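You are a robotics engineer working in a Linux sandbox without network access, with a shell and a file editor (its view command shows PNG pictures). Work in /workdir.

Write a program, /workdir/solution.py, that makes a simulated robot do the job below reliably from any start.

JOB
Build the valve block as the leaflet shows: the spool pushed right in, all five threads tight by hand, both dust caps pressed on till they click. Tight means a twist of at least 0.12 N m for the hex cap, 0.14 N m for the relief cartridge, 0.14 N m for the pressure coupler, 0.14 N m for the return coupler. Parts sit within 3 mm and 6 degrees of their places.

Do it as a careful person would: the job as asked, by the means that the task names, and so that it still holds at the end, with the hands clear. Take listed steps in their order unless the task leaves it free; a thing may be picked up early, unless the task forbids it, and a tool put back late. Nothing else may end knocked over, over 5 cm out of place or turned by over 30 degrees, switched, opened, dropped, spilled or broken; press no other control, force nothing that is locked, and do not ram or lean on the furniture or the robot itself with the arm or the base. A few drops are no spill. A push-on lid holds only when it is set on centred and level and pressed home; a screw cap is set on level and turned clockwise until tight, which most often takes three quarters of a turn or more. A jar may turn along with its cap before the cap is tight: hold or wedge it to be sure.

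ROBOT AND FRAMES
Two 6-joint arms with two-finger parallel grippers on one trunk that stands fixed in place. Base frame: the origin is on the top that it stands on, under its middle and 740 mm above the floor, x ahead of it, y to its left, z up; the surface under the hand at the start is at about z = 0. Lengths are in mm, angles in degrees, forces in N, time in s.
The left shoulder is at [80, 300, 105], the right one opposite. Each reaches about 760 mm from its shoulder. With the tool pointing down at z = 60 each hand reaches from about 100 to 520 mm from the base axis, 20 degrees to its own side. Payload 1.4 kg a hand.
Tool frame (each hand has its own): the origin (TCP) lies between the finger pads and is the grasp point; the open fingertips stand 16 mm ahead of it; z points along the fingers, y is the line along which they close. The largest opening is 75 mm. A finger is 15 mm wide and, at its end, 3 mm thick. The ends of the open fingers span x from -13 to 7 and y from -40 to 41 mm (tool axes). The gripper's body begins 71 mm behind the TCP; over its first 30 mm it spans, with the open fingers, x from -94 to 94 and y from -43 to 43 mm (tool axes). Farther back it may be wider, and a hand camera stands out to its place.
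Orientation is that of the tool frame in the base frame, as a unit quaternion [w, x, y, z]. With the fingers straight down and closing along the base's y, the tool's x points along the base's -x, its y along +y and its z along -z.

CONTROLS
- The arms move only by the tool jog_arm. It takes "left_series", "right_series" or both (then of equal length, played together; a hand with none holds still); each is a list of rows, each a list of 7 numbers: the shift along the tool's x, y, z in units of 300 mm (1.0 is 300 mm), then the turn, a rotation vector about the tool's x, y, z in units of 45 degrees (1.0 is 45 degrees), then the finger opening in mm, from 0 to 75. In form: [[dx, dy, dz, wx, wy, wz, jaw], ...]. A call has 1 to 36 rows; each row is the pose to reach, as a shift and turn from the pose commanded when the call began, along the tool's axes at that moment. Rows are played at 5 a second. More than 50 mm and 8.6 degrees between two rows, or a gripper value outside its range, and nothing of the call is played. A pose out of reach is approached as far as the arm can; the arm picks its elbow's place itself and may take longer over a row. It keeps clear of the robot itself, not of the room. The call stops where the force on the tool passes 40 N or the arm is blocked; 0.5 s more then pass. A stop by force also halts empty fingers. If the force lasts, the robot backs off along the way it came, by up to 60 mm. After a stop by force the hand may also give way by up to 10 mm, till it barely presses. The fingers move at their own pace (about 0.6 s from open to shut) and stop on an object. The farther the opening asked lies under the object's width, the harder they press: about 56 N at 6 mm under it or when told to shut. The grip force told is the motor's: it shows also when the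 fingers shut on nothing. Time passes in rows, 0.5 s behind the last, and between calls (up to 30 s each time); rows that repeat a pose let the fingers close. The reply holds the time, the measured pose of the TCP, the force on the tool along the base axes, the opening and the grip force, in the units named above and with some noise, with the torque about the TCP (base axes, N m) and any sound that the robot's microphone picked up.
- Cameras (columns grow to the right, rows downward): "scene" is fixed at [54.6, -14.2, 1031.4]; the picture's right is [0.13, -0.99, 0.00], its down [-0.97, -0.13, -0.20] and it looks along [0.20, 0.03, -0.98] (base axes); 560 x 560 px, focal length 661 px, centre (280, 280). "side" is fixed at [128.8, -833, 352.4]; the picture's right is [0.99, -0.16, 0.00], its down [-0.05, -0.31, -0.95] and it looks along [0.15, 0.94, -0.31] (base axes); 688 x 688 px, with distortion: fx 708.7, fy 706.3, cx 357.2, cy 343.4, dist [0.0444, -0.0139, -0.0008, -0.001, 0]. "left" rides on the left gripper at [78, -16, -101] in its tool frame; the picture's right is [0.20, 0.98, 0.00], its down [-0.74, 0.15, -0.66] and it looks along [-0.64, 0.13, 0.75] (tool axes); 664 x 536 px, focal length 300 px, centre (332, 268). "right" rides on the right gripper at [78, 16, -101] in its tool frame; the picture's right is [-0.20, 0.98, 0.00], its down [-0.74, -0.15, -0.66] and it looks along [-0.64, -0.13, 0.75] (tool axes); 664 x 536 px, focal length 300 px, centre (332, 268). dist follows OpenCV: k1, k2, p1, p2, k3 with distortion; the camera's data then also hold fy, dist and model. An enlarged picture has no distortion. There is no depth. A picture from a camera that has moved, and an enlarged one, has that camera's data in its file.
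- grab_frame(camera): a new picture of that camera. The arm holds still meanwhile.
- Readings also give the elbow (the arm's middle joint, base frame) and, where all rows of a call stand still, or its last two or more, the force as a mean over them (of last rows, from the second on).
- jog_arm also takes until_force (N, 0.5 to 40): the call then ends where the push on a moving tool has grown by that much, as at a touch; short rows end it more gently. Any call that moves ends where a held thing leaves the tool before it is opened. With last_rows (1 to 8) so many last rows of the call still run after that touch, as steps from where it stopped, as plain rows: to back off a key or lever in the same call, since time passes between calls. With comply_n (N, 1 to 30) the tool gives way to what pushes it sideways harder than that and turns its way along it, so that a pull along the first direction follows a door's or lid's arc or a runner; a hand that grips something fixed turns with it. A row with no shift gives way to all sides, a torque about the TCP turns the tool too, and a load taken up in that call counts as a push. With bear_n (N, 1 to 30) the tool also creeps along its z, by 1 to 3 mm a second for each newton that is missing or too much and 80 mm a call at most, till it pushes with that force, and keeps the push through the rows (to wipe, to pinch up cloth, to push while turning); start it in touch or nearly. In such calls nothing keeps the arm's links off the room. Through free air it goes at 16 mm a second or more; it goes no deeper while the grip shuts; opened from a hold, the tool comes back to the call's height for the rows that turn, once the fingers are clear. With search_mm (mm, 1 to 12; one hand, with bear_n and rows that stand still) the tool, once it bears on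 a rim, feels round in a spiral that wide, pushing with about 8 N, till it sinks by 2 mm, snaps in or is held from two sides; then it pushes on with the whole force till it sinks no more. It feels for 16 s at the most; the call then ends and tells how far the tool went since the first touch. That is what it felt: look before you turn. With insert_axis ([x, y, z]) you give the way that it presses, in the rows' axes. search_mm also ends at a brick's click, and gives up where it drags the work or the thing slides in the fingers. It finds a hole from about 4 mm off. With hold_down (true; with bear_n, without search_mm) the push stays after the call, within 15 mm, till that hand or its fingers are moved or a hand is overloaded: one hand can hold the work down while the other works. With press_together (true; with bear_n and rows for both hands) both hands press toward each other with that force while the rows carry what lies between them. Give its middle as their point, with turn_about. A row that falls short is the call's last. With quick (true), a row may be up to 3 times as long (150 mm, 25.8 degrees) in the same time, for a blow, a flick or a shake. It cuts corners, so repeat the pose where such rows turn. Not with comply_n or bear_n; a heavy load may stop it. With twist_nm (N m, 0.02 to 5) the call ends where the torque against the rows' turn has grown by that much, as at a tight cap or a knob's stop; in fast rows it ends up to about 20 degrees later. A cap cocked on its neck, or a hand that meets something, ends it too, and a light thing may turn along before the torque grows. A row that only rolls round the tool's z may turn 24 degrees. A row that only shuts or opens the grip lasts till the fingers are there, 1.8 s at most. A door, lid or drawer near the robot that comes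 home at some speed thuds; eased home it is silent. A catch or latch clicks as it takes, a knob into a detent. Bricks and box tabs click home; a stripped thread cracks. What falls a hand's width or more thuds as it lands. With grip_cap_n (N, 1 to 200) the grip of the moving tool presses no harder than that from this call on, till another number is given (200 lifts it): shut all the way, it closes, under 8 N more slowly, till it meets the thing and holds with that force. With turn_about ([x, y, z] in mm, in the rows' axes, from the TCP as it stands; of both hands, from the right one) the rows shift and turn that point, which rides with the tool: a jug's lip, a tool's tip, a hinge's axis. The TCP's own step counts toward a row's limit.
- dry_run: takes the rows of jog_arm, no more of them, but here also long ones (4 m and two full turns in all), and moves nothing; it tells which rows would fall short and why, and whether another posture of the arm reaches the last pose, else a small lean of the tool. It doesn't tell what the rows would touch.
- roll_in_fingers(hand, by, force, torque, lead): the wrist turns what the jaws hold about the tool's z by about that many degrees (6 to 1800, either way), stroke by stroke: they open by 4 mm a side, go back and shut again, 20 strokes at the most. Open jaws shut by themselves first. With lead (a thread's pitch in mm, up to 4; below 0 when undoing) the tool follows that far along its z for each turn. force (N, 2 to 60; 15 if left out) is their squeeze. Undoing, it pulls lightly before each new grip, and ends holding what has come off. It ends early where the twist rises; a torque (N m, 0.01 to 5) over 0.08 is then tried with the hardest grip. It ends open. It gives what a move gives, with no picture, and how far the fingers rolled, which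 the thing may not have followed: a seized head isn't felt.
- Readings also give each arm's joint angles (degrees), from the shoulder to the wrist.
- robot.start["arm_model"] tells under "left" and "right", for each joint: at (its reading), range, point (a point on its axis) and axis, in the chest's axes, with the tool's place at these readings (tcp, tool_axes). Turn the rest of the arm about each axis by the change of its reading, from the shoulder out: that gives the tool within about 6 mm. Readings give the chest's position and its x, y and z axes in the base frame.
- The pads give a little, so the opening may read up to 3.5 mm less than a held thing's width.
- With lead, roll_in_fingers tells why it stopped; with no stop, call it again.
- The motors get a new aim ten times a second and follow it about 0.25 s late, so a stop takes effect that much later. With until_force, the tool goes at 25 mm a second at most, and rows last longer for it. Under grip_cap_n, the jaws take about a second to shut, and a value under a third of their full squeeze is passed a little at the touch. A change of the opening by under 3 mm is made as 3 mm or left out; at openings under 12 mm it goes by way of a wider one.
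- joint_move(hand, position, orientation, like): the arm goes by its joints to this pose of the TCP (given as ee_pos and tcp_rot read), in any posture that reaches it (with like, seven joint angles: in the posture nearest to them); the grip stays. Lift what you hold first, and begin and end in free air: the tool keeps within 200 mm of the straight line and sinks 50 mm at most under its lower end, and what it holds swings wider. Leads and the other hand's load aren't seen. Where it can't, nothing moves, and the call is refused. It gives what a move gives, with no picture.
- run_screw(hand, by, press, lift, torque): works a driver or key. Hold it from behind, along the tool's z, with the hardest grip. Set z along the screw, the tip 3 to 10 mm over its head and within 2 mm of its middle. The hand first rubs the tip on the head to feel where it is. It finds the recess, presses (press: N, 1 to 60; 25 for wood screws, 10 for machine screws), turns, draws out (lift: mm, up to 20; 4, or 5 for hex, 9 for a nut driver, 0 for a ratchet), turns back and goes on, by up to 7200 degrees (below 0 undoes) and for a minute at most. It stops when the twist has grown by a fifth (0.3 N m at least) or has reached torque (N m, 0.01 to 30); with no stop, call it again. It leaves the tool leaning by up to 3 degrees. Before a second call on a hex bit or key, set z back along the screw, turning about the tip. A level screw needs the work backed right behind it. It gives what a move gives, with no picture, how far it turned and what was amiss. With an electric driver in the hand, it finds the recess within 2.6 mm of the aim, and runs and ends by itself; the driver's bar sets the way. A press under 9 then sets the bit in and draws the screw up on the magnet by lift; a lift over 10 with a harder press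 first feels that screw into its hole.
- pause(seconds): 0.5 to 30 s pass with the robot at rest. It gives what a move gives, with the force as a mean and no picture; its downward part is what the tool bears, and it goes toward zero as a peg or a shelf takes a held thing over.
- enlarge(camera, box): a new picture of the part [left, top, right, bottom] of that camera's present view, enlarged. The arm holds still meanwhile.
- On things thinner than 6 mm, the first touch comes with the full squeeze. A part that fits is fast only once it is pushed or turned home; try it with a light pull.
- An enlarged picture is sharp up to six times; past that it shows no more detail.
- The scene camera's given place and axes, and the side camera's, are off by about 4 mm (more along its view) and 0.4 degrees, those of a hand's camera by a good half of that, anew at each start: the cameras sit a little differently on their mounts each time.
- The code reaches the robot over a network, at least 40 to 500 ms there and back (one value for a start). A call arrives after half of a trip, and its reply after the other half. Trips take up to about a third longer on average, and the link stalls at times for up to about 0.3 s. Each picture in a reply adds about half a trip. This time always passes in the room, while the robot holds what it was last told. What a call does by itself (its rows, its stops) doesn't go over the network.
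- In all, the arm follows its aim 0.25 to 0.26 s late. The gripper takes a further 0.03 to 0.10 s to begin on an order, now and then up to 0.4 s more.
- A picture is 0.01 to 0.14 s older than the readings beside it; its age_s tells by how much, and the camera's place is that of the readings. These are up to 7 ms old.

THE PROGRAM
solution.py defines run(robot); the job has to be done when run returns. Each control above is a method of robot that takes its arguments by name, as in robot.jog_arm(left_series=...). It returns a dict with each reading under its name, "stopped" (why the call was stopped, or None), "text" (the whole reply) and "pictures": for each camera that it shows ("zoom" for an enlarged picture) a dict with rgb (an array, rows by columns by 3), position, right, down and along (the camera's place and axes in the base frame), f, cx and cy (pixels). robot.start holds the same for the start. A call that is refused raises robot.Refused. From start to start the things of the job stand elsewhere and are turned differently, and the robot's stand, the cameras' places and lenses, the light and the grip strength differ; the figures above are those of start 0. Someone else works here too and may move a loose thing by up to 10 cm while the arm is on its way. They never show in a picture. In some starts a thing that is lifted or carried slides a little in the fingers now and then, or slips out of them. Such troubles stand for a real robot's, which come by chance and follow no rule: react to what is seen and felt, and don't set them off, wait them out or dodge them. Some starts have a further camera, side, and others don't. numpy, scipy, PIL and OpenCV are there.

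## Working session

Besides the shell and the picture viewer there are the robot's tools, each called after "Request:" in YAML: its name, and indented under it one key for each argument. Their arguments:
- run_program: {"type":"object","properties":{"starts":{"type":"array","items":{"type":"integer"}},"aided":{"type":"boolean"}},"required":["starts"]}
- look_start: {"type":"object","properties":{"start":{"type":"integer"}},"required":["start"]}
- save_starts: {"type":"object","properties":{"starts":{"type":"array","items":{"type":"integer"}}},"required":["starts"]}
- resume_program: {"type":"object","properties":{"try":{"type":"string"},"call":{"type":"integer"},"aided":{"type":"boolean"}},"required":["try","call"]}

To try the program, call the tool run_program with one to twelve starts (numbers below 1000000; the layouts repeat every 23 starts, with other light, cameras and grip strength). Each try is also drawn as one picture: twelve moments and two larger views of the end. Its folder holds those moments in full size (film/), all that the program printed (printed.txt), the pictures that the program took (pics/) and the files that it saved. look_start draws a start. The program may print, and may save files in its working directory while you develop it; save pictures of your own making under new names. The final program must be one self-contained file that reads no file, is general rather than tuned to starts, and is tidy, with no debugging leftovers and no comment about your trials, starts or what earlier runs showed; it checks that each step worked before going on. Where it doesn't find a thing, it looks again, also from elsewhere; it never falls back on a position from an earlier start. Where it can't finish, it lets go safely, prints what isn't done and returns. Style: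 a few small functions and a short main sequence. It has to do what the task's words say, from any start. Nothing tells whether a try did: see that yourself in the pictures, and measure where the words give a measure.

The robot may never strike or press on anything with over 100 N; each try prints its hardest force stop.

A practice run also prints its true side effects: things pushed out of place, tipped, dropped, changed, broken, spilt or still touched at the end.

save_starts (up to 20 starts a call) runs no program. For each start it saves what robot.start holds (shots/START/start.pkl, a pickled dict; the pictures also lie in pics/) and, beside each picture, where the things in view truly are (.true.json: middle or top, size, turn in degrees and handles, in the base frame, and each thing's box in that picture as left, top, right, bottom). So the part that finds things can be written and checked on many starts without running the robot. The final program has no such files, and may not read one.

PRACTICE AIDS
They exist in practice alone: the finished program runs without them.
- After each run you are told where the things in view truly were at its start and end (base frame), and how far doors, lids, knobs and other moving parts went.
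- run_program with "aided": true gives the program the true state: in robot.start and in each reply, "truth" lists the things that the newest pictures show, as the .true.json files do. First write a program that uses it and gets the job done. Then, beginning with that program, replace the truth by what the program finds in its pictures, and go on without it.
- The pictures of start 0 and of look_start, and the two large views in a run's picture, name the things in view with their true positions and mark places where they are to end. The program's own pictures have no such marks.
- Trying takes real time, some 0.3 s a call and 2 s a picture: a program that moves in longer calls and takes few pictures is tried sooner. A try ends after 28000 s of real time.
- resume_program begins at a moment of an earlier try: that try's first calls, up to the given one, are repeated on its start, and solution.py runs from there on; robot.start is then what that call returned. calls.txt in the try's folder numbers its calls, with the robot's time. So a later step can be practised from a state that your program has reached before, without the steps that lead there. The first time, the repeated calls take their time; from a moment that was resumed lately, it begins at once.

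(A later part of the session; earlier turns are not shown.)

```bash
cd /workdir; ls runs; cat tmp/L tmp/S tmp/sub.py tmp/ld.py; nproc; free -m; df -h /workdir | tail -1; tmp/L 017_start115 200 | head -330
```

```text
003_start7
004_start0
005_start0
005_start1
005_start13
005_start3
006_start0
007_start0
008_start0
008_start20
009_start0
009_start20
010_start1
010_start16
011_start1
011_start13
011_start22
012_start11
012_start13
012_start16
013_start10
013_start16
013_start20
013_start21
013_start23
013_start3
013_start4
013_start6
014_start49
014_start50
014_start56
014_start64
014_start66
014_start67
015_start0
015_start1
016_start0
017_start115
017_start116
017_start117
017_start118
017_start119
017_start120
017_start121
017_start122
#!/bin/bash
sed 's/  */ /g; s/\[ /[/g; s/ \]/]/g; s/ \[\]//; s/^ //' /workdir/runs/$1/log.txt | cut -c1-${2:-150}
#!/usr/bin/env python3
import sys,cv2,numpy as np,os
run,cols,w=sys.argv[1],int(sys.argv[2]),int(sys.argv[3])
if os.path.exists('/workdir/tmp/o.png'): os.remove('/workdir/tmp/o.png')
ims=[]
for n in sys.argv[4:]:
    r,n=(n.split(':') if ':' in n else (run,n))
    ims.append(cv2.resize(cv2.imread('/workdir/runs/%s/d%03d.jpg'%(r,int(n))),(w,w*536//664),interpolation=cv2.INTER_AREA))
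ims+=[ims[0]*0]*(-len(ims)%cols)
cv2.imwrite('/workdir/tmp/o.png',np.vstack([np.hstack(ims[i:i+cols]) for i in range(0,len(ims),cols)]))
def sub(f,a,b):
    p='/workdir/src/'+f;s=open(p).read();assert s.count(a)==1,(f,s.count(a),a);open(p,'w').write(s.replace(a,b))
def between(f,a,b,new):
    p='/workdir/src/'+f;s=open(p).read();i=s.index(a);j=s.index(b,i) if b else len(s);open(p,'w').write(s[:i]+new+s[j:])
import sys,glob,os,pickle; sys.path.insert(0,'/workdir');os.chdir('/workdir/tmp')
from core import *
def load(run,n):
    d,name,place,text,block=pickle.load(open(f'/workdir/runs/{run}/d{n:03d}.pkl','rb'))
    p=Picture.__new__(Picture);p.__dict__.update(d);p.rgb=cv2.imdecode(p.rgb,1).astype(np.float32)
    return p,([s for s in SHAPES if s.name==name] or [None])[0],place,text,block
2
               total        used        free      shared  buff/cache   available
Mem:            3984         367        3537          13         325        3617
Swap:              0           0           0
/dev/vda        252G  5.8G   76G   8% /
2/1 true block [275. 30. 0. 0. 0. -90.]
22/6 #1 block 0.86
22/6 block scene 0.71 0.86 [277.6 28.9 0.5 0.1 -0.2 -89.9]
27/6 calibrate left 0.68 [-13.4 -1. -10.8 -2.1 3.1 -0.5]
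31/7 calibrate left 0.81 [-0.4 0.1 3.8 0. 0.1 -0.2]
34/7 calibrate left 0.83 [0.8 1. -0.7 -0.3 0.2 -0.2]
38/7 calibrate left 0.64 [1.1 0. -1.4 -0.2 -0.3 -0.2]
42/7 calibrate left 0.8 [-3.5 3.3 -2.6 0.4 0.4 0.5]
46/8 calibrate left 0.85 [0.6 -1. -2.6 -0.4 -0.1 0.1]
49/8 calibrate left 0.8 [0.3 0.2 0.4 0. -0.3 0.3]
54/9 calibrate left 0.74 [-0.9 0.4 0.3 0.3 -0.1 0.1]
63/9 calibrate right 0.64 [2.7 -10.7 0.8 -3.8 0.4 -1.6]
67/10 calibrate right 0.77 [0.2 0.6 -1.6 0.3 -0. -0.3]
71/10 calibrate right 0.73 [0.1 -0.5 -0.4 -0.5 0.2 -0.]
74/10 calibrate right 0.92 [0.5 0.6 1. 0.1 -0.3 0.1]
79/11 calibrate right 0.66 [0.9 -0.1 -1.6 -0.3 -0.1 -0.2]
82/11 calibrate right 0.7 [0.5 0. -0.8 0.2 -0.2 -0.]
86/11 calibrate right 0.65 [-2.9 -0.9 -0.7 0. 0.1 0.2]
89/11 calibrate right 0.67 [0.3 0.7 -0.7 0.3 -0.1 -0.]
101/13 leaflet [47.8 240.7 17.6] 0.3880921
101/13 #2 leaflet
101/13 #3 leaflet
105/13 #4 tile
140/24 guess spring 0.61 [405. 52. 7.5]
150/25 rivals [('spri', 0, 0.73, 0.67), ('spri', 87, 0.44, 0.34), ('spri', 90, 0.41, 0.31)]
150/25 #5 spring 0.67
150/25 guess hex cap 0.49 [381. 196. 9.5]
155/26 rivals [('hex ', 0, 0.58, 0.66), ('hex ', 177, 0.25, 0.19), ('hex ', 62, 0.24, 0.19)]
155/26 #6 hex cap 0.66
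155/26 guess hex cap 0.28 [220.5 107.5 9.5]
160/27 rivals [('hex ', 0, 0.18, 0.09), ('hex ', 179, 0.16, 0.07), ('hex ', 65, 0.15, 0.09)]
160/27 #7 hex cap 0.09
160/27 guess poppet 0.26 [391.5 127. 9.]
166/29 rivals [('popp', 0, 0.3, 0.43), ('popp', 176, 0.17, 0.24), ('popp', 90, 0.11, 0.13)]
166/29 #8 poppet 0.43
166/29 guess spring 0.24 [198. 32.5 7.]
172/30 rivals [('spri', 87, 0.34, 0.22), ('spri', 92, 0.32, 0.21), ('spri', 29, 0.2, 0.13)]
172/30 #9 spring 0.22
172/30 guess hex cap 0.23 [300. 4. 69.5]
177/31 rivals [('hex ', 63, 0.19, 0.13), ('hex ', 63, 0.19, 0.14), ('hex ', 64, 0.19, 0.11)]
177/31 #10 hex cap 0.13
177/31 guess blue dust cap 0.22 [213. 179.5 11.]
181/32 rivals [('blue', 0, 0.13, 0.08), ('blue', 60, 0.11, 0.06), ('blue', 60, 0.11, 0.06)]
181/32 #11 blue dust cap 0.08
181/32 guess blue dust cap 0.2 [337.5 178. 20.8]
188/34 rivals [('blue', 61, 0.15, 0.09), ('blue', 0, 0.14, 0.08), ('blue', 61, 0.14, 0.09)]
188/34 #12 blue dust cap 0.09
188/34 guess pressure coupler 0.19 [309. 65.5 72.]
195/35 rivals [('pres', 92, 0.14, 0.06), ('pres', 90, 0.13, 0.08), ('hex ', 179, 0.13, 0.12)]
195/35 #13 pressure coupler 0.06
195/35 guess poppet 0.17 [402. 131.5 7.6]
200/36 rivals [('popp', 0, 0.3, 0.44), ('popp', 179, 0.17, 0.22), ('popp', 90, 0.12, 0.13)]
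200/36 #14 poppet 0.44
200/36 guess poppet 0.17 [133.5 35.5 7.6]
205/37 rivals [('pres', 90, 0.18, 0.11), ('popp', 89, 0.14, 0.12), ('popp', 1, 0.14, 0.14)]
205/37 #15 pressure coupler 0.11
205/37 guess hex cap 0.16 [246. 31. 69.5]
210/39 rivals [('popp', 0, 0.12, 0.23), ('popp', 178, 0.08, 0.21), ('pres', 86, 0.08, 0.05)]
210/39 #16 poppet 0.23
210/39 survey [291. 46. 60.] 34 507 0
215/39 #17 tile
230/45 guess return coupler 0.87 [411. -197. 14.4]
241/47 rivals [('retu', 88, 1.16, 0.73), ('retu', 89, 0.47, 0.22), ('retu', 90, 0.21, 0.09)]
241/47 #18 return coupler 0.73
241/47 guess poppet 0.39 [199.5 -45.5 9.]
246/48 rivals [('popp', 1, 0.34, 0.39), ('popp', 179, 0.22, 0.27), ('pres', 87, 0.11, 0.06)]
246/48 #19 poppet 0.39
246/48 guess relief cartridge 0.38 [139.5 16. 13.]
250/49 rivals [('reli', 89, 0.58, 0.43), ('popp', 88, 0.26, 0.24), ('popp', 90, 0.24, 0.27)]
250/49 #20 relief cartridge 0.43
250/49 guess blue dust cap 0.25 [330. -126.5 29.]
256/50 rivals [('blue', 61, 0.17, 0.11), ('blue', 61, 0.16, 0.1), ('blue', 60, 0.16, 0.08)]
256/50 #21 blue dust cap 0.11
256/50 guess hex cap 0.25 [244.5 -21.5 69.5]
262/52 rivals [('hex ', 178, 0.15, 0.08), ('hex ', 64, 0.14, 0.07), ('hex ', 64, 0.12, 0.07)]
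262/52 #22 hex cap 0.08
262/52 guess blue dust cap 0.19 [309. -137. 11.]
269/53 rivals [('blue', 1, 0.13, 0.08), ('blue', 61, 0.12, 0.08), ('blue', 61, 0.1, 0.07)]
269/53 #23 blue dust cap 0.08
269/53 guess blue dust cap 0.18 [334.5 -153.5 29.8]
274/55 rivals [('blue', 60, 0.09, 0.06), ('blue', 61, 0.07, 0.04), ('blue', 61, 0.07, 0.05)]
274/55 #24 blue dust cap 0.06
274/55 guess blue dust cap 0.16 [271.5 170.5 20.8]
280/56 rivals [('blue', 58, 0.13, 0.14), ('blue', 59, 0.12, 0.1), ('blue', 61, 0.12, 0.11)]
280/56 #25 blue dust cap 0.14
280/56 survey [246. 1. 60.] 22 473 3
285/56 #26 tile
289/57 guess pressure coupler 0.2 [336. -24.5 20.]
296/59 rivals [('pres', 91, 0.16, 0.1), ('pres', 87, 0.16, 0.1), ('hex ', 66, 0.13, 0.09)]
296/59 #27 pressure coupler 0.10
296/59 guess hex cap 0.2 [333. 110.5 17.5]
300/60 rivals [('hex ', 0, 0.15, 0.08), ('popp', 89, 0.12, 0.06), ('pres', 90, 0.12, 0.06)]
300/60 #28 hex cap 0.08
300/60 guess hex cap 0.18 [496.5 65.5 9.5]
304/61 rivals [('hex ', 62, 0.26, 0.21), ('hex ', 0, 0.13, 0.09), ('hex ', 64, 0.11, 0.09)]
304/61 #29 hex cap 0.21
304/61 survey [336. 46. 8.] 4 451 6
308/62 #30 tile
313/63 guess blue dust cap 0.19 [226.5 -159.5 11.8]
320/64 rivals [('blue', 59, 0.18, 0.11), ('blue', 61, 0.17, 0.13), ('blue', 178, 0.15, 0.1)]
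320/64 #31 blue dust cap 0.11
320/64 guess hex cap 0.19 [331.5 -53. 17.5]
323/66 rivals [('hex ', 0, 0.14, 0.07), ('hex ', 63, 0.11, 0.05), ('hex ', 178, 0.1, 0.05)]
323/66 #32 hex cap 0.07
323/66 survey [336. -44. 8.] 7 447 6
328/66 #33 tile
340/70 guess blue dust cap 0.81 [223.5 355. 11.]
345/71 rivals [('blue', 0, 0.62, 0.47), ('blue', 60, 0.44, 0.29), ('blue', 60, 0.42, 0.22)]
345/71 #34 blue dust cap 0.47
345/71 guess hex cap 0.64 [328.5 250. 18.5]
350/72 rivals [('hex ', 0, 0.78, 0.84), ('hex ', 179, 0.39, 0.26), ('hex ', 62, 0.31, 0.17)]
350/72 #35 hex cap 0.84
350/72 guess poppet 0.2 [283.5 310. 25.]
356/74 rivals [('popp', 1, 0.17, 0.15), ('popp', 177, 0.13, 0.12), ('pres', 91, 0.11, 0.06)]
356/74 #36 poppet 0.15
356/74 guess red dust cap 0.2 [177. 296.5 11.9]
361/75 rivals [('red ', 0, 0.6, 0.62), ('red ', 179, 0.38, 0.43), ('red ', 89, 0.27, 0.12)]
361/75 #37 red dust cap 0.62
361/75 survey [291. 181. 9.] 23 440 6
366/75 #38 tile
370/77 guess hex cap 0.18 [84. 206.5 9.5]
374/78 rivals [('popp', 3, 0.12, 0.09), ('hex ', 0, 0.12, 0.06), ('pres', 89, 0.11, 0.04)]
374/78 #39 poppet 0.09
374/78 survey [156. 136. 0.] 11 417 9
381/79 #40 tile
386/80 guess hex cap 0.25 [226.5 -263. 9.5]
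391/81 rivals [('hex ', 63, 0.29, 0.17), ('hex ', 64, 0.25, 0.12), ('hex ', 1, 0.24, 0.12)]
391/81 #41 hex cap 0.17
391/81 guess blue dust cap 0.22 [216. -176. 11.]
397/82 rivals [('blue', 61, 0.19, 0.15), ('blue', 60, 0.17, 0.1), ('blue', 60, 0.17, 0.1)]
397/82 #42 blue dust cap 0.15
397/82 guess blue dust cap 0.22 [217.5 -230. 11.8]
400/83 rivals [('spoo', 90, 0.73, 0.51), ('blue', 61, 0.2, 0.15), ('popp', 89, 0.19, 0.2)]
400/83 #43 spool 0.51
400/83 survey [201. -179. 0.] 13 406 9
407/83 #44 tile
409/84 guess hex cap 0.24 [496.5 106. 10.4]
412/85 rivals [('hex ', 63, 0.18, 0.16), ('hex ', 61, 0.16, 0.09), ('hex ', 1, 0.15, 0.09)]
412/85 #45 hex cap 0.16
412/85 survey [426. 91. 0.] 3 393 10
422/86 #46 tile
435/90 guess pressure coupler 0.27 [282. -342.5 12.]
441/92 rivals [('pres', 90, 0.42, 0.37), ('popp', 88, 0.25, 0.2), ('popp', 88, 0.21, 0.19)]
441/92 #47 pressure coupler 0.37
441/92 guess blue dust cap 0.16 [313.5 -287. 29.]
444/93 rivals [('blue', 60, 0.13, 0.07), ('blue', 61, 0.12, 0.07), ('blue', 60, 0.11, 0.07)]
444/93 #48 blue dust cap 0.07
444/93 survey [336. -224. 18.] 21 390 10
448/93 #49 tile
452/95 guess pressure coupler 0.23 [45. 23.5 12.]
456/96 rivals [('pres', 90, 0.15, 0.06), ('pres', 90, 0.15, 0.06), ('hex ', 63, 0.14, 0.07)]
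456/96 #50 pressure coupler 0.06
456/96 guess pressure coupler 0.21 [43.5 -9.5 12.]
459/98 rivals [('hex ', 64, 0.13, 0.08), ('pres', 89, 0.12, 0.04), ('pres', 88, 0.11, 0.05)]
459/98 #51 hex cap 0.08
459/98 survey [111. -44. 0.] 15 369 11
469/98 #52 tile
470/99 survey [336. 316. 0.] 19 354 11
480/100 #53 tile
480/100 survey [111. -134. 0.] 4 335 11
486/100 #54 tile
487/100 guess pressure coupler 0.24 [189. 431.5 12.]
490/101 rivals [('pres', 89, 0.17, 0.07), ('spoo', 89, 0.15, 0.04), ('popp', 88, 0.14, 0.1)]
490/101 #55 pressure coupler 0.07
490/101 survey [111. 226. 0.] 2 331 11
498/101 #56 tile
499/102 guess hex cap 0.21 [537. -53. 10.4]
501/103 rivals [('hex ', 64, 0.16, 0.13), ('hex ', 0, 0.15, 0.09), ('hex ', 64, 0.14, 0.09)]
501/103 #57 hex cap 0.13
501/103 survey [471. -89. 0.] 5 329 11
509/103 #58 tile
509/104 guess hex cap 0.15 [87. 386.5 9.5]
512/104 rivals [('popp', 2, 0.13, 0.11), ('hex ', 0, 0.12, 0.05), ('hex ', 64, 0.1, 0.06)]
512/104 #59 poppet 0.11
512/104 survey [156. 316. 0.] 7 324 11
518/104 #60 tile
519/105 survey [246. -314. 0.] 6 317 11
523/105 #61 tile
525/106 survey [426. -224. 0.] 10 311 11
535/106 #62 tile
535/106 guess blue dust cap 0.74 [225. 355. 11.]
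538/107 rivals [('blue', 0, 0.57, 0.39), ('blue', 59, 0.41, 0.25), ('blue', 59, 0.35, 0.16)]
538/107 #63 blue dust cap 0.39
538/107 survey [201. 361. 0.] 7 301 11
543/107 #64 tile
543/108 survey [471. 271. 0.] 11 294 11
556/109 #65 tile
557/110 guess pressure coupler 0.27 [7.5 34. 12.]
560/111 rivals [('pres', 90, 0.21, 0.12), ('hex ', 64, 0.15, 0.13), ('hex ', 64, 0.12, 0.07)]
560/111 #66 pressure coupler 0.12
560/111 survey [21. 46. 0.] 6 283 11
579/112 !! short [-116.5 13.8 127. 80.9 -1.7 36.9] [-108.9 10.1 123.1 81.9 -2.1 34.2] [0. 0. 0. 0. 0. 0.] time: 320.2|left_ee_pos: [211.2, 303.6, 373.6]|left_tcp_rot: [0.46, -0.012, 0.888, 0.003]|left
582/112 #67 tile
582/113 guess hex cap 0.15 [87. -395. 9.5]
585/114 rivals [('popp', 4, 0.11, 0.08), ('hex ', 0, 0.1, 0.05), ('pres', 89, 0.09, 0.03)]
585/114 #68 poppet 0.08
585/114 survey [111. -314. 0.] 8 277 11
593/114 !! short [0.4 -35.5 74.5 85.3 0.4 -0.4] [24.4 -31.5 80.2 87.4 20.9 13.9] [0. 0. 0. 0. 0. 0.] time: 328.5|left_ee_pos: [211.2, 303.6, 373.9]|left_tcp_rot: [0.46, -0.012, 0.888, 0.003]|left_forc
594/114 !! view failed left [-82.3 -5. 134.5 70.2 8.5 -14.9]
599/114 !! short [-88. -14.6 137.2 70.8 2.5 -28.6] [-79.8 -16.6 131.4 72.2 1.7 -25.7] [0. 0. 0. 0. 0. 0.] time: 334.2|left_ee_pos: [58.2, 174.0, 76.9]|left_tcp_rot: [-0.048, 0.453, 0.889, 0.039]|left_
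600/114 !! view failed left [-87.6 -15.2 136.7 71.2 2.1 -28.2]
611/115 #69 tile
611/115 guess hex cap 0.17 [36. 211. 9.5]
614/116 rivals [('hex ', 0, 0.13, 0.07), ('popp', 1, 0.12, 0.1), ('hex ', 64, 0.11, 0.08)]
614/116 #70 hex cap 0.07
614/116 survey [21. 181. 0.] 6 269 11
614/116 part spring 0.73 0.67 [-22.7 125.9 7.2] 1 [1.3 -2.1 -0.8]
614/116 part hex cap 0.58 0.66 [-166.9 103.6 9.6] 0 [1.1 -1.4 -0.4]
614/116 part poppet 0.3 0.43 [-97.5 112. 9.4] 0 [1.5 -2. 0.4]
614/116 part spring 0.34 0.22 [-2.6 -81.8 6.7] 88 [1.4 -1.8 -0.3]
614/116 part poppet 0.12 0.23 [-1.7 -31.6 67.5] 1 [-74.7 45.4 58.5]
614/116 part return coupler 1.16 0.73 [224.9 133.7 14.9] 89 [0.9 -0.3 0.9]
614/116 part poppet 0.34 0.39 [73.9 -77.3 10.9] 1 [0.9 -0.3 1.9]
614/116 part relief cartridge 0.58 0.43 [12.8 -135.7 14.4] 90 [0.8 -0.7 1.4]
614/116 part blue dust cap 0.62 0.47 [-325.8 -52.8 11.9] 1 [1.2 0.2 0.9]
614/116 part hex cap 0.78 0.84 [-220.1 50.6 20.1] 1 [1.9 0.6 2.1]
614/116 part poppet 0.17 0.15 [-281.5 7.2 25.] 1 [-182.5 -106.8 16.]
614/116 part red dust cap 0.6 0.62 [-274.9 -101.1 9.2] 0 [1.1 -0.1 0.2]
614/116 part spool 0.73 0.51 [247.7 -50.8 23.5] 90 [-0.3 -0.8 0.5]
614/116 part pressure coupler 0.42 0.37 [372.4 4.7 11.] 91 [-2.6 -0.3 -1.]
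614/116 memory 313
614/116 == poppet at CV1
626/118 rivals [('popp', 3, 0.34, 0.41), ('popp', 176, 0.22, 0.33), ('popp', 89, 0.11, 0.06)]
626/118 #71 poppet 0.41
626/118 direct left 25.07374663951581
626/118 move left 25 True pitch 15.0
635/119 #72 pre 0.87
635/119 pre 0.87 [-2.2 -0.6 0.2]
640/119 grip 14.1 15.1
645/119 #73 hand 0.85
645/119 in hand 0.85 [-2. -0.1 -1.9] 0.8 14.1
654/119 #74 block 0.67
654/119 register 0.67 [-0.1 -0.2 -0.]
656/119 #75 hand 0.85
656/119 in hand 0.85 [0.1 -0. -0.1] 0.1 14.1
656/119 set_in -10.6 2.4
671/119 above [0.6 -0.4 2.3 0.1 -0.]
674/119 feed F 0 stride 4 sway 0 [0.1 -1.7 -2.6 -0.2 -0.1] [-0.6, -1.1, -0.1]
678/119 feed F 0 stride 4.4 sway 0 [-0.4 -0.6 -5.5 -0.2 -0.1] [-0.4, -0.6, 7.2]
682/119 feed F 0 stride 1.5 sway 0 [-0.6 -0.6 -5.2 -0.2 -0.] [-0.5, 1.9, 2.7]
686/119 feed F 2 stride 1.5 sway 0.0 [-0.6 -0.6 -5.3 0.1 0.2] [0.2, 0.2, 6.0]
690/119 feed F 4 stride 1.5 sway 0.0 [-0.6 -0.6 -5.4 -0.1 0.1] [-2.3, 0.2, 7.6]
692/119 #76 block 0.61
692/119 register 0.62 [1.7 -0.9 -0.8]
694/119 #77 hand 0.80
694/119 in hand 0.8 [-0.3 0.1 0.4] 0.4 14.1
694/119 set_in 6.5 1.6
706/120 #78 block 0.88
706/120 register 0.88 [-0.5 -0.9 0.7]
708/120 #79 port 0.34
710/120 look_in [0.34, 0.14] [14.8 1.1 0.9] [([-52, -28, 27], 0), ([73, -77, 9], 0)]
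717/120 #80 block 0.89
717/120 register 0.89 [0.5 0.7 -0.2]
719/120 #81 down 0.89
721/120 inside 0.8888888888888888 [([-52, -28, 27], 0), ([73, -77, 9], 0)]
721/120 == poppet at CV2
731/121 rivals [('popp', 3, 0.36, 0.46), ('popp', 177, 0.26, 0.3), ('popp', 90, 0.15, 0.09)]
731/121 #82 poppet 0.46
731/122 direct right 28.482135663348245
731/122 move right 28 True pitch 15.0
736/122 #83 pre 0.79
736/122 pre 0.79 [-1.2 2.5 -0.1]
742/122 grip 13.9 15.1
747/122 #84 hand 0.88
747/122 in hand 0.88 [-0.3 0.1 0.5] 0.8 13.9
758/122 #85 block 0.77
758/122 register 0.77 [0.6 -1.4 0.2]
760/123 #86 hand 0.86
760/123 in hand 0.86 [-0.2 -0. 0.3] 0.4 13.9
760/123 set_in -7.6 2.2
765/123 above [0.6 -0.1 2.2 -0.2 0.2]
768/123 feed F 0 stride 4 sway 0 [-0.1 -0. -1.8 0.1 0.] [-0.3, -0.8, 0.4]
771/123 feed F 0 stride 5.2 sway 0 [0.4 -0.3 -7.6 -0. -0.1] [1.2, 0.5, 2.0]
772/123 #87 block 0.75
772/123 register 0.75 [-0.7 -0.1 0.6]
774/123 #88 hand 0.83
774/123 in hand 0.83 [-0.4 -0.1 0.5] 0.6 13.9
774/123 set_in 7.4 0.5
783/123 #89 block 0.90
783/123 register 0.9 [0.7 0.6 0.9]
785/123 #90 port 0.33
787/123 look_in [0.33, 0.13] [14.7 1.2 0.2] [([-52, -28, 27], 0), ([-2, -28, 27], 0)]
792/124 #91 block 0.80
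792/124 register 0.8 [3. -1.5 -0.1]
794/124 #92 down 0.53
795/124 inside 0.5277777777777778 [([-52, -28, 27], 0), ([-2, -28, 27], 0)]
795/124 == spring at CV1
801/125 rivals [('spri', 0, 0.33, 0.46), ('spri', 29, 0.15, 0.14), ('spri', 29, 0.14, 0.14)]
801/125 #93 spring 0.46
802/125 direct left 24.7548765578582
802/125 move left 25 True pitch 15.0
812/125 #94 pre 0.76
812/125 pre 0.76 [1.1 -3.4 -0.8]
816/125 grip 12.9 14.0
821/125 #95 hand 0.64
821/125 in hand 0.64 [-3.4 -0.1 -2.4] 3.5 12.9
830/126 #96 block 0.64
830/126 register 0.64 [0.4 0.6 -0.1]
832/126 #97 hand 0.63
832/126 in hand 0.63 [-0.2 -0.4 0.8] 1.4 12.9
832/126 set_in -8.4 3.5
836/126 above [-0.1 -0.3 2.6 0. 0.2]
838/126 feed F 0 stride 4 sway 0 [1. -0.8 -1.6 -0.1 -0.1] [-0.2, -0.2, 1.3]
843/126 feed F 0 stride 3.4 sway 0 [-0.3 0.2 -5.7 0. 0.1] [-0.1, -0.9, 2.6]
844/126 #98 block 0.66
844/126 register 0.66 [0.4 0.3 0.2]
847/126 #99 hand 0.67
847/126 in hand 0.67 [1.3 -0. 0.1] 1.5 12.9
847/126 set_in 5.8 1.4
858/126 #100 block 0.80
858/126 register 0.8 [0.9 1.3 0.2]
859/126 #101 port 0.31
861/126 look_in [0.31, 0.2] [10.1 1. 0.9] [([-51, -29, 44], 0), ([-4, -80, 7], 90)]
865/127 #102 block 0.77
865/127 register 0.77 [0.9 0.5 -1.]
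867/127 #103 down 1.00
868/127 inside 1.0 [([-51, -29, 44], 0), ([-4, -80, 7], 90)]
868/127 == spring at CV2
873/128 rivals [('spri', 91, 0.39, 0.26), ('spri', 88, 0.37, 0.25), ('spri', 0, 0.21, 0.17)]
873/128 #104 spring 0.26
873/128 direct right 84.54115963001152
887/142 move right 85 True pitch 45.0
912/142 #105 pre 0.67
912/142 pre 0.67 [1.3 3.2 -0.6]
917/142 grip 12.4 14.0
923/142 #106 hand 0.69
923/142 in hand 0.69 [-0.1 -0.7 -0.3] 3.1 12.4
944/143 #107 block 0.87
944/143 register 0.87 [0.2 -4. 0.]
946/143 #108 hand 0.60
```

```bash
cd /workdir; for r in 115 116 118 119; do echo "--- $r"; tmp/L 017_start$r 130 | grep -v '#' | grep -B36 "setback the hex cap" | grep -E "set_in|above|feed|setback|in hand|register" | head -42; done
```

```text
--- 115
1034/147 set_in -7.2 0.8
1048/147 above [-0.2 -0. 2.7 -0.1 0.2]
1052/147 feed F 0 stride 4 sway 0 [-0.2 -0.2 -0.2 -0. 0.1] [1.6, -3.6, 3.8]
1056/147 feed F 0 stride 2.8 sway 0 [-0.1 -0. -0.2 0. 0.1] [2.5, -1.9, 4.8]
1064/147 feed F 1 stride 1.5 sway 1.5 [0. -0.4 -0.1 -0.1 0.] [-1.3, 3.1, 0.4]
1073/147 feed F 2 stride 1.5 sway 3.0 [0.1 -0. -0. 0.1 -0.] [-1.1, 0.5, 1.0]
1081/147 feed F 3 stride 1.5 sway 4.5 [-0. -0.2 -0.1 0.1 -0.1] [-3.6, 1.8, 2.3]
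1089/147 feed F 4 stride 1.5 sway 4.5 [0. 0.1 -0.3 0.1 -0.] [-1.0, 0.3, 4.5]
1091/147 register 0.73 [-0.4 0.3 0.2]
1093/147 in hand 0.8 [1.5 0.1 -0.8] 2.3 21.1
1093/147 set_in -0.7 2.4
1101/147 above [0.3 -0.1 3.2 -0. -0.2]
1104/147 feed F 0 stride 4 sway 0 [0. -0.3 2.4 -0. -0.1] [1.1, -1.8, 5.8]
1112/147 feed F 1 stride 1.5 sway 1.5 [-0.6 0.5 2.6 0.2 0.2] [-1.0, -0.1, 2.2]
1120/147 feed F 2 stride 1.5 sway 3.0 [-0.3 0. 2.6 0.1 -0.1] [-1.5, 0.7, 2.6]
1128/147 feed F 3 stride 1.5 sway 4.5 [-0.9 0.6 2.6 0.3 0.1] [-2.0, 0.9, 2.8]
1136/147 feed F 4 stride 1.5 sway 4.5 [-0.8 0.5 2.5 -0. 0.4] [-3.0, 1.3, 3.4]
1138/147 register 0.7 [-0.5 -0.6 -0.3]
1141/147 in hand 0.78 [-0. 0. -0.1] 0.2 21.1
1141/147 set_in -2.2 0.3
1145/147 above [0.3 -0.5 2.3 -0.2 -0.]
1149/147 feed F 0 stride 4 sway 0 [-0.6 -0.4 0.8 0.1 -0.1] [-1.4, -0.7, 1.6]
1153/147 feed F 0 stride 2.6 sway 0 [-0.6 -0.6 0.7 -0.1 -0.] [-0.5, -1.3, 3.2]
1160/147 feed F 1 stride 1.5 sway 1.5 [-0.8 0.3 1. 0.2 0.3] [-2.9, 2.9, -0.8]
1168/147 feed F 2 stride 1.5 sway 3.0 [-0.6 -0.3 1. 0.2 -0.] [-2.7, 1.4, 1.3]
1176/148 feed F 3 stride 1.5 sway 4.5 [-0.6 -0.3 0.9 0.1 0.1] [-3.7, 1.6, 2.1]
1184/148 feed F 4 stride 1.5 sway 4.5 [-0.5 -0.3 0.9 -0.1 0.3] [-2.5, 0.1, 4.6]
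1185/148 register 0.7 [-0.4 0.4 -0.3]
1188/148 in hand 0.8 [1.2 -0. -0.2] 1.6 21.1
1188/148 set_in -0.7 2.5
1191/148 above [0.3 -0.2 3.3 -0. -0.2]
1195/148 feed F 0 stride 4 sway 0 [-0.4 0.9 2.1 0.3 -0.] [2.1, -1.9, 3.8]
1202/148 feed F 1 stride 1.5 sway 1.5 [-0.4 0.9 2.1 0.2 0.] [-3.4, 2.9, -0.5]
1208/148 feed F 2 stride 1.5 sway 3.0 [0.5 -0.2 2.1 -0.2 -0.2] [-3.3, 2.6, -0.1]
1216/148 feed F 3 stride 1.5 sway 4.5 [0. 0.3 2. 0.1 -0.1] [-2.9, 0.0, 2.5]
1223/148 feed F 4 stride 1.5 sway 4.5 [0.1 0.3 1.9 -0.1 0.1] [-4.2, 3.1, 2.6]
1223/148 !! setback the hex cap at CV1 doesn't go in
--- 116
791/120 set_in -8.7 1.9
807/120 above [0.1 0.2 2. -0.1 -0.1]
811/120 feed F 0 stride 4 sway 0 [0. 1.3 1.4 0.2 -0.1] [2.1, -0.9, 5.0]
815/120 feed F 0 stride 1.7 sway 0 [0.3 1. 1.3 0.4 -0.] [2.6, -2.3, 5.7]
823/120 feed F 1 stride 1.5 sway 1.5 [0.7 0.4 1.3 0.4 -0.4] [-1.4, 1.6, 1.8]
832/120 feed F 2 stride 1.5 sway 3.0 [0.7 0.4 1.2 0.2 -0.3] [-1.4, 0.9, 3.3]
840/120 feed F 3 stride 1.5 sway 4.5 [0.6 0.4 1.2 0.3 -0.4] [-1.4, -1.4, 4.1]
849/120 feed F 4 stride 1.5 sway 4.5 [0.1 0.8 1.1 0.3 -0.1] [-1.6, 0.4, 4.4]
851/120 register 0.77 [-0.6 -0.1 0.2]
853/121 in hand 0.8 [-0.3 0.1 -1.1] 0.6 21.3
853/121 set_in -2.4 0.6
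857/121 above [0.5 -0.3 2.7 -0.3 -0.2]
861/121 feed F 0 stride 4 sway 0 [0.3 0.1 2.4 0.2 -0.3] [1.5, -0.9, 6.1]
869/121 feed F 1 stride 1.5 sway 1.5 [0.1 0.3 2.6 0.3 -0.2] [-0.1, 2.1, 1.1]
878/121 feed F 2 stride 1.5 sway 3.0 [0.2 0.2 2.5 0.2 -0.2] [-1.9, 0.7, 2.3]
887/121 feed F 3 stride 1.5 sway 4.5 [-0.2 0.5 2.4 0.2 0.] [-1.2, 0.1, 4.1]
897/121 feed F 4 stride 1.5 sway 4.5 [0.4 -0.2 2.4 -0. -0.3] [-2.8, 0.5, 4.6]
899/121 register 0.67 [0.4 0.5 0.1]
900/121 in hand 0.76 [-0.1 -0.1 0.1] 0.1 21.3
900/121 set_in -2.5 0.2
920/121 above [-1. -0.3 2. -0.4 0.3]
924/121 feed F 0 stride 4 sway 0 [-1.4 -1.3 1.3 -0. 0.4] [3.3, -2.7, 5.1]
928/121 feed F 0 stride 1.8 sway 0 [-1.6 -1.3 0.9 -0.2 0.3] [0.2, -1.0, 3.6]
936/121 feed F 1 stride 1.5 sway 1.5 [-1.1 -1. 1.1 -0.2 0.1] [-3.3, 1.2, 1.2]
945/121 feed F 2 stride 1.5 sway 3.0 [-1. -0.8 0.9 -0.2 0.3] [-1.5, 2.4, 2.3]
954/121 feed F 3 stride 1.5 sway 4.5 [-1.1 -0.7 0.7 -0.4 0.2] [-0.8, 0.7, 4.1]
963/121 feed F 4 stride 1.5 sway 4.5 [-2.2 0.4 0.8 0.3 0.3] [-3.0, 0.9, 3.5]
965/121 register 0.73 [-1.2 -1. 0.2]
967/121 in hand 0.73 [0.9 -0.4 -0.4] 1.7 21.3
967/121 set_in -1.4 2.6
985/122 above [-1.1 -1.6 2.4 -0.5 0.2]
989/122 feed F 0 stride 4 sway 0 [-1.6 -1.9 2. -0.3 0.] [0.9, -2.9, 4.4]
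998/122 feed F 1 stride 1.5 sway 1.5 [-1.6 -1.6 1.8 -0.4 0.2] [-3.1, 1.8, -1.2]
1007/122 feed F 2 stride 1.5 sway 3.0 [-1.8 -1.5 1.8 -0.3 0.1] [-3.2, 1.1, -0.2]
1016/122 feed F 3 stride 1.5 sway 4.5 [-1.8 -1.5 1.8 -0.4 0.3] [-1.0, -0.8, 2.8]
1025/122 feed F 4 stride 1.5 sway 4.5 [-1.3 -2.1 1.5 -0.6 0.1] [-2.9, 0.3, 3.3]
1025/122 !! setback the hex cap at CV1 doesn't go in
1091/125 feed F 0 stride 4 sway 0 [-1.7 -0.7 -0.3 0. 0.7] [-0.2, -0.6, 3.8]
1095/125 feed F 0 stride 2.7 sway 0 [-1.5 -0.8 -0.5 -0.1 0.1] [0.0, -1.1, 2.9]
1104/125 feed F 1 stride 1.5 sway 1.5 [-1.2 0.1 -0.2 -0.1 0.3] [-2.2, 2.0, -0.1]
1112/125 feed F 2 stride 1.5 sway 3.0 [-1.3 0.1 -0.4 0.1 0.] [-3.3, 3.8, 0.6]
1120/125 feed F 3 stride 1.5 sway 4.5 [-1.2 0.4 -0.5 0.1 0.1] [-0.2, -0.6, 4.6]
--- 118
2090/254 above [-0. -0.6 2.5 -0.3 -0.2]
2094/254 feed F 0 stride 4 sway 0 [0.5 -0.1 0.6 -0.2 -0.3] [-0.2, -0.9, 4.3]
2097/254 feed F 0 stride 2.8 sway 0 [0.7 -0.4 0.7 -0.1 -0.3] [1.3, -0.4, 2.8]
2105/254 feed F 1 stride 1.5 sway 1.5 [0.6 -0.1 0.7 -0.1 -0.3] [-2.7, 2.4, -0.7]
2113/254 feed F 2 stride 1.5 sway 3.0 [0.1 0.2 0.4 0. -0.1] [-2.2, 0.5, 2.8]
2121/254 feed F 3 stride 1.5 sway 4.5 [-0.1 0.3 0.1 -0. -0.1] [-3.6, 1.9, 0.8]
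2129/254 feed F 4 stride 1.5 sway 4.5 [-0.3 0.8 0. 0.2 -0.1] [-4.3, 3.0, 3.3]
2131/254 register 0.81 [-1.4 -1. 0.6]
2133/254 in hand 0.84 [0.8 0.1 0.3] 1.5 21.1
2133/254 set_in -0.3 1.9
2137/254 above [0.1 0.1 3.3 0. 0.1]
2140/254 feed F 0 stride 4 sway 0 [0.5 1. 2.8 0.5 -0.4] [2.1, -3.7, 5.3]
2147/254 feed F 1 stride 1.5 sway 1.5 [0.3 -0.2 2.8 0.2 -0.4] [-1.2, 0.8, -0.1]
2155/254 feed F 2 stride 1.5 sway 3.0 [-0.3 0.5 2.4 0.4 -0.1] [-3.4, 2.0, 1.0]
2162/254 feed F 3 stride 1.5 sway 4.5 [-0.6 0.3 2.4 0.2 0.] [-1.8, -0.3, 3.4]
2171/254 feed F 4 stride 1.5 sway 4.5 [-0.8 0.5 2.1 0.1 0.2] [-2.9, 2.1, 2.4]
2173/254 register 0.8 [0.9 0.6 -0.]
2175/254 in hand 0.82 [0.2 0. -0.1] 0.6 21.1
2175/254 set_in -2.2 1.7
2178/254 above [-0.3 0.3 3. 0.2 0.1]
2182/254 feed F 0 stride 4 sway 0 [-0.4 0.2 2.5 0.4 -0.1] [0.9, -1.6, 6.5]
2191/254 feed F 1 stride 1.5 sway 1.5 [0.8 -0.9 1. -0.2 -0.2] [-1.8, 2.2, -0.1]
2195/254 feed F 1 stride 2.3 sway 0 [0.8 -0.9 0.7 -0.2 -0.2] [-0.2, -1.6, 5.3]
2204/254 feed F 2 stride 1.5 sway 1.5 [0.5 -0.6 0.8 0.1 -0.4] [-1.1, 1.4, 2.1]
2213/254 feed F 3 stride 1.5 sway 3.0 [0.3 -0.2 0.6 -0.1 0.1] [-2.3, 0.1, 2.3]
2221/254 feed F 4 stride 1.5 sway 4.5 [0.1 0.1 0.4 -0. 0.1] [-2.2, 1.1, 2.8]
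2223/254 register 0.82 [-0.7 -0.4 -0.]
2225/255 in hand 0.77 [0.4 0. 0.3] 0.9 21.1
2225/255 set_in -0.1 1.3
2244/255 above [1.1 -1.4 1.2 -0.3 -0.2]
2248/255 feed F 0 stride 4 sway 0 [1. -1.2 0.4 -0.2 -0.5] [-0.2, -1.8, 2.7]
2252/255 feed F 0 stride 3.1 sway 0 [1.1 -1.4 0.2 -0.2 -0.7] [-1.8, 1.1, 3.2]
2261/255 feed F 1 stride 1.5 sway 1.5 [0.8 -0.9 0.4 -0.3 -0.3] [-1.6, 0.3, 1.8]
2269/255 feed F 2 stride 1.5 sway 3.0 [0.5 -0.5 0.3 -0.3 -0.] [-2.4, 1.6, 1.7]
2278/255 feed F 3 stride 1.5 sway 4.5 [0.5 -0.6 0.1 -0. -0.4] [-2.2, 0.4, 4.2]
2287/255 feed F 4 stride 1.5 sway 4.5 [0.5 -0.6 0.1 -0.1 -0.3] [-2.1, -0.2, 4.2]
2287/255 !! setback the hex cap at CV2 doesn't go in
--- 119
1245/122 above [-0.3 -0.5 1.7 -0.3 0.2]
1249/122 feed F 0 stride 4 sway 0 [-0.5 0.6 -0.2 0.3 -0.2] [-2.1, 1.3, 4.3]
1252/122 feed F 0 stride 2.8 sway 0 [-1.3 1.5 -0.4 1. 0.3] [-2.0, 3.0, 4.0]
1260/122 feed F 1 stride 1.5 sway 1.5 [-0.6 0.4 -0.1 0.3 -0.1] [-2.8, -0.6, 0.4]
1269/122 feed F 2 stride 1.5 sway 3.0 [-0.6 0.5 -0.6 0.4 0.1] [-2.7, -1.5, 2.6]
1278/122 feed F 3 stride 1.5 sway 4.5 [-1.3 0.9 -0.9 0.4 0.1] [-4.0, -0.8, 4.9]
1288/122 feed F 4 stride 1.5 sway 4.5 [-0.9 0.7 -0.9 0.5 -0.2] [-4.9, -2.0, 3.4]
1289/122 register 0.92 [-1.4 -0.7 1.1]
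1292/122 in hand 0.83 [0.1 -0. -0.2] 1.1 21.1
1292/122 set_in -0.4 1.1
1297/122 above [-0.1 -0.5 1.4 -0.1 0.]
1302/122 feed F 0 stride 4 sway 0 [-0.4 0. 1.1 0.5 -0.1] [-7.4, 4.2, 4.2]
1306/122 feed F 0 stride 2.1 sway 0 [-0.5 -0.2 1.2 0.4 -0.2] [-4.3, 2.1, 4.2]
1315/122 feed F 1 stride 1.5 sway 1.5 [-0.6 -0.1 1. 0.6 0.3] [-4.7, 0.0, 1.4]
1324/122 feed F 2 stride 1.5 sway 3.0 [-0.1 -0.9 1.2 0.1 -0.1] [-5.4, -0.9, 1.5]
1333/122 feed F 3 stride 1.5 sway 4.5 [-0.4 -0.4 0.5 0.4 0.2] [-8.6, -1.9, 3.6]
1342/122 feed F 4 stride 1.5 sway 4.5 [-0.3 -0.5 0.2 0.4 -0.] [-6.3, -1.2, 5.6]
1345/122 register 0.92 [-0.2 0. 0.2]
1347/123 in hand 0.77 [0.3 -0.2 -0.8] 1.4 21.1
1347/123 set_in -1.1 1.6
1369/123 above [0.2 -0.7 1.8 -0.4 -0.3]
1373/123 feed F 0 stride 4 sway 0 [-0.5 0.3 1.7 1. -0.1] [-7.2, 3.1, 5.2]
1382/123 feed F 1 stride 1.5 sway 1.5 [-0.3 -0.4 2. 0.5 0.2] [-6.1, -0.6, 0.7]
1391/123 feed F 2 stride 1.5 sway 3.0 [-0.2 -0.6 1.7 0.3 0.] [-4.8, -0.2, 3.8]
1400/123 feed F 3 stride 1.5 sway 4.5 [-0.5 -0.2 1. 0.5 0.3] [-5.0, -1.5, 4.1]
1409/123 feed F 4 stride 1.5 sway 4.5 [-0.4 -0.9 1.3 -0. 0.] [-4.0, -0.3, 3.2]
1411/123 register 0.93 [0.2 0.3 -0.3]
1413/123 in hand 0.82 [-0.3 0. -0.4] 1.9 21.1
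1413/123 set_in -0.9 1.7
1434/123 above [0.1 -0.5 1.7 -0. 0.2]
1439/123 feed F 0 stride 4 sway 0 [-0.8 0.2 1.4 1.1 0.1] [-10.2, 1.6, 3.6]
1443/123 feed F 0 stride 1.7 sway 0 [-0.7 -0.1 1.9 0.9 0.4] [-7.3, 0.7, 3.2]
1452/123 feed F 1 stride 1.5 sway 1.5 [-0.6 -0.4 1.7 0.6 0.3] [-4.7, -0.5, -0.3]
1461/123 feed F 2 stride 1.5 sway 3.0 [-0.4 -0.5 1.4 0.5 -0.2] [-7.9, 2.0, 4.4]
1467/123 feed F 3 stride 1.5 sway 4.5 [-0.8 -0.2 0.5 0.9 0.9] [-9.6, 3.2, 4.6]
1475/123 feed F 4 stride 1.5 sway 4.5 [-1. -0. -0.1 1.2 1.1] [-6.4, 2.4, 5.0]
1475/123 !! setback the hex cap at CV2 doesn't go in
```

```bash
cd /workdir; for r in 115 116 118 119 120 121 122 117; do echo "--- $r"; tmp/L 017_start$r 170 | grep -v '#' | awk '/== hex cap at CV1/,/== relief/' | grep -E "==|set_in|look_in|setback|tighten|move|strokes" | head -42; done
```

```text
--- 115
991/144 == hex cap at CV1
1006/146 move left 17 True pitch 0.0
1034/147 set_in -7.2 0.8
1093/147 set_in -0.7 2.4
1141/147 set_in -2.2 0.3
1188/148 set_in -0.7 2.5
1223/148 !! setback the hex cap at CV1 doesn't go in
1259/150 move left 6 True pitch 15.0
1291/151 set_in -10.0 1.9
1337/152 set_in -0.9 1.5
1374/152 set_in 1.4 0.7
1388/153 look_in [0.79, 0.81] [1. 0.6 0.3] [([-52, -28, 68], 0), ([-168, 105, 10], 0)]
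1388/153 strokes left 50 0.0 180
1629/154 tighten 101.0 119.6 False 20.8 [-0.06, 0.0, -0.03]
1654/154 tighten 0.7 0.8 True 21.0 [-0.01, -0.01, -0.02]
1669/155 look_in [0.85, 0.81] [7.5 0.3 0.3] [([-52, -28, 62], 0), ([-168, 105, 10], 0)]
1669/155 == hex cap at CV2
1675/156 move left 8 True pitch 15.0
1704/157 set_in -5.2 1.5
1735/157 set_in 0.4 2.2
1750/158 look_in [0.86, 0.87] [1.3 0.6 0.3] [([-52, -28, 62], 0), ([-2, -28, 68], 0)]
1750/158 strokes right 48 0.0 180
2039/159 tighten 100.3 120.1 False 20.8 [-0.08, -0.03, 0.0]
2059/159 tighten 0.4 0.4 True 21.0 [0.0, -0.06, -0.02]
2077/160 look_in [0.82, 0.81] [7.5 0.3 0.4] [([-52, -28, 62], 0), ([-2, -28, 62], 0)]
2077/160 == relief cartridge at RV
--- 116
759/118 == hex cap at CV1
765/119 move left 1 True pitch 0.0
791/120 set_in -8.7 1.9
853/121 set_in -2.4 0.6
900/121 set_in -2.5 0.2
967/121 set_in -1.4 2.6
1025/122 !! setback the hex cap at CV1 doesn't go in
1057/124 move left 0 True pitch 0.0
1082/125 set_in -4.9 3.5
1133/125 set_in -0.0 1.7
1192/125 set_in -0.7 1.9
1250/126 set_in -1.1 2.7
1311/126 !! setback the hex cap at CV1 doesn't go in
1341/128 move left 0 True pitch nan
1367/129 set_in -5.7 3.2
1419/129 set_in 0.1 1.5
1432/130 look_in [0.81, 0.83] [0.5 0.6 0.2] [([-52, -28, 68], 0), ([-28, 108, 10], 0)]
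1432/131 strokes left 54 0.0 180
1682/131 tighten 118.3 134.8 False 20.9 [0.0, -0.02, -0.04]
1703/131 tighten 15.0 15.2 True 20.7 [-0.08, 0.03, -0.03]
1715/132 look_in [0.86, 0.85] [7.1 0.5 0.3] [([-52, -28, 62], 0), ([-28, 108, 10], 0)]
1715/132 == hex cap at CV2
1721/133 move left 4 True pitch 0.0
1750/134 set_in -9.3 1.1
1792/135 set_in -0.5 2.0
1850/135 set_in -0.5 1.9
1899/135 set_in -1.5 2.7
1950/135 !! setback the hex cap at CV2 doesn't go in
1979/138 move left 3 True pitch 0.0
2009/139 set_in -9.4 2.3
2058/139 set_in -0.3 1.3
2106/139 set_in 0.2 0.6
2118/140 look_in [0.84, 0.86] [0.6 0.8 0.4] [([-52, -28, 62], 0), ([-2, -28, 68], 0)]
2118/140 strokes left 40 0.0 180
2429/141 tighten 3.8 17.0 False 20.7 [-0.15, -0.07, 0.04]
2453/141 tighten 17.5 22.2 True 20.7 [-0.13, -0.05, -0.01]
2466/142 look_in [0.79, 0.77] [6.5 0.7 0.3] [([-52, -28, 62], 0), ([-2, -28, 62], 0)]
2466/142 == relief cartridge at RV
--- 118
1570/245 == hex cap at CV1
1575/246 move left 1 True pitch nan
1603/248 set_in -8.7 2.5
1648/248 set_in -1.3 0.8
1703/248 set_in 0.8 0.6
1716/249 look_in [0.76, 0.77] [1.3 0.8 0.2] [([-52, -28, 68], 0), ([-122, 100, 10], 0)]
1716/250 strokes left 53 0.0 180
2014/250 tighten 117.2 129.4 False 20.8 [0.07, 0.05, -0.02]
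2041/250 tighten 9.8 13.9 True 20.8 [-0.11, -0.02, -0.01]
2053/251 look_in [0.81, 0.7] [7.6 1.1 0.5] [([-52, -28, 62], 0), ([-122, 100, 10], 0)]
2053/251 == hex cap at CV2
2059/253 move left 3 True pitch nan
2086/254 set_in -8.7 2.3
2133/254 set_in -0.3 1.9
2175/254 set_in -2.2 1.7
2225/255 set_in -0.1 1.3
2287/255 !! setback the hex cap at CV2 doesn't go in
2323/257 move left 3 True pitch nan
2350/258 set_in -10.7 1.5
2393/259 set_in 0.2 1.4
2408/260 look_in [0.81, 0.83] [1.1 0.5 0.3] [([-52, -28, 62], 0), ([-2, -28, 68], 0)]
2408/260 strokes left 43 0.0 180
2698/260 tighten 102.5 115.2 False 20.8 [0.06, 0.0, 0.0]
2715/260 tighten -0.2 1.4 True 20.8 [-0.19, 0.0, 0.06]
2725/261 look_in [0.79, 0.79] [7.3 0.4 0.4] [([-52, -28, 62], 0), ([-2, -28, 62], 0)]
2725/261 == relief cartridge at RV
--- 119
746/108 == hex cap at CV1
753/110 move left 18 True pitch 30.0
794/112 set_in -5.1 2.1
827/112 set_in 1.4 0.2
843/113 look_in [0.81, 0.83] [0.9 0.5 1.] [([-52, -28, 68], 0), ([-123, -3, 11], 64)]
843/113 strokes left 53 0.0 180
1146/114 tighten 102.3 120.1 False 20.8 [0.01, 0.03, 0.01]
1170/114 tighten 0.9 0.9 True 21.1 [-0.04, -0.02, -0.01]
1184/115 look_in [0.83, 0.81] [7.6 0.4 0.3] [([-52, -28, 62], 0), ([-123, -3, 11], 64)]
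1184/115 == hex cap at CV2
1196/121 move left 103 True pitch 60.0
1239/122 set_in -6.1 2.5
1292/122 set_in -0.4 1.1
1347/123 set_in -1.1 1.6
1413/123 set_in -0.9 1.7
1475/123 !! setback the hex cap at CV2 doesn't go in
1525/131 move left 89 True pitch 55.0
1560/132 set_in -4.5 2.3
1586/132 set_in 0.5 0.8
1599/133 look_in [0.79, 0.82] [0.9 0.4 0.1] [([-52, -28, 62], 0), ([-2, -28, 68], 0)]
1599/133 strokes left 41 0.0 180
1901/134 tighten 101.9 120.4 False 20.8 [-0.02, 0.05, 0.03]
1923/134 tighten 0.8 1.1 True 21.1 [-0.05, -0.08, 0.02]
1938/135 look_in [0.81, 0.8] [6.7 0.1 0.4] [([-52, -28, 62], 0), ([-2, -28, 62], 0)]
1938/135 == relief cartridge at RV
--- 120
820/114 == hex cap at CV1
830/115 move left 6 True pitch nan
862/116 set_in -7.1 0.7
902/117 set_in 0.3 1.5
927/118 look_in [0.86, 0.87] [1.4 0.4 0.1] [([-52, -28, 68], 0), ([-201, 102, 10], 0)]
927/118 strokes right 44 0.0 180
1245/118 tighten 102.5 120.0 False 20.9 [-0.03, -0.03, -0.02]
1267/118 tighten 0.6 0.8 True 21.1 [0.05, -0.1, -0.01]
1282/119 look_in [0.87, 0.85] [7.5 0.5 0.4] [([-52, -28, 62], 0), ([-201, 102, 10], 0)]
1282/119 == hex cap at CV2
1294/121 move left 7 True pitch 15.0
1323/122 set_in -3.8 6.6
1355/122 set_in 1.4 0.7
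1376/123 look_in [0.83, 0.85] [1.1 0.4 0.1] [([-52, -28, 62], 0), ([-2, -28, 68], 0)]
1376/123 strokes right 54 0.0 180
1637/124 tighten 113.3 133.9 False 20.9 [-0.03, -0.02, -0.04]
1659/124 tighten 15.2 15.2 True 20.9 [-0.02, 0.05, -0.01]
1674/125 look_in [0.9, 0.9] [7.6 0.4 0.2] [([-52, -28, 62], 0), ([-2, -28, 62], 0)]
1674/125 == relief cartridge at RV
--- 121
--- 122
848/122 == hex cap at CV1
858/123 move left 24 True pitch nan
886/124 set_in -6.6 0.9
914/125 set_in 1.1 0.6
937/126 look_in [0.85, 0.86] [1.2 0.4 0.1] [([-52, -28, 68], 0), ([-122, 104, 10], 0)]
937/126 strokes left 44 0.0 180
1229/126 tighten 100.3 101.4 True 20.8 [0.07, 0.03, -0.02]
1244/127 look_in [0.83, 0.82] [7.1 0.5 0.1] [([-52, -28, 62], 0), ([-122, 104, 10], 0)]
1244/127 == hex cap at CV2
1250/128 move right 7 True pitch 15.0
1275/130 set_in -5.9 3.4
1305/130 set_in 1.2 0.5
1319/131 look_in [0.8, 0.81] [1. 0.6 0.1] [([-52, -28, 62], 0), ([-2, -28, 68], 0)]
1319/131 strokes right 53 0.0 180
1583/131 tighten 100.7 117.1 False 20.8 [0.04, 0.06, 0.01]
1600/132 tighten 1.2 0.8 True 21.1 [0.08, 0.02, 0.03]
1612/133 look_in [0.87, 0.87] [6.5 1. 0.4] [([-52, -28, 62], 0), ([-2, -28, 62], 0)]
1612/133 == relief cartridge at RV
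--- 117
2210/408 == hex cap at CV1
2215/409 move left 7 True pitch 0.0
2244/410 set_in -9.7 1.4
2290/410 set_in -0.6 3.7
2319/411 set_in 1.0 1.0
2333/412 look_in [0.84, 0.87] [1.8 0.3 0.3] [([-253, 96, 10], 0), ([-52, -28, 68], 0)]
2333/412 strokes left 48 0.0 180
2631/412 tighten 102.7 120.1 False 20.9 [0.0, 0.06, 0.0]
2658/413 tighten 1.0 1.5 True 20.9 [-0.06, -0.15, 0.08]
2672/413 look_in [0.85, 0.83] [7.6 0.2 0.4] [([-253, 96, 10], 0), ([-52, -28, 62], 0)]
2672/413 == hex cap at CV2
2679/415 move left 4 True pitch nan
2703/416 set_in -9.5 1.7
2741/416 set_in 1.1 0.8
2750/417 look_in [0.88, 0.9] [1. 0.5 0.2] [([-2, -28, 68], 0), ([-52, -28, 62], 0)]
2750/418 strokes left 52 0.0 180
2975/418 tighten 102.1 120.2 False 20.9 [-0.02, 0.05, -0.02]
2992/418 tighten 0.9 0.8 True 20.9 [0.02, -0.02, 0.03]
3002/419 look_in [0.85, 0.82] [7.4 0.1 0.4] [([-2, -28, 62], 0), ([-52, -28, 62], 0)]
3002/419 == relief cartridge at RV
```

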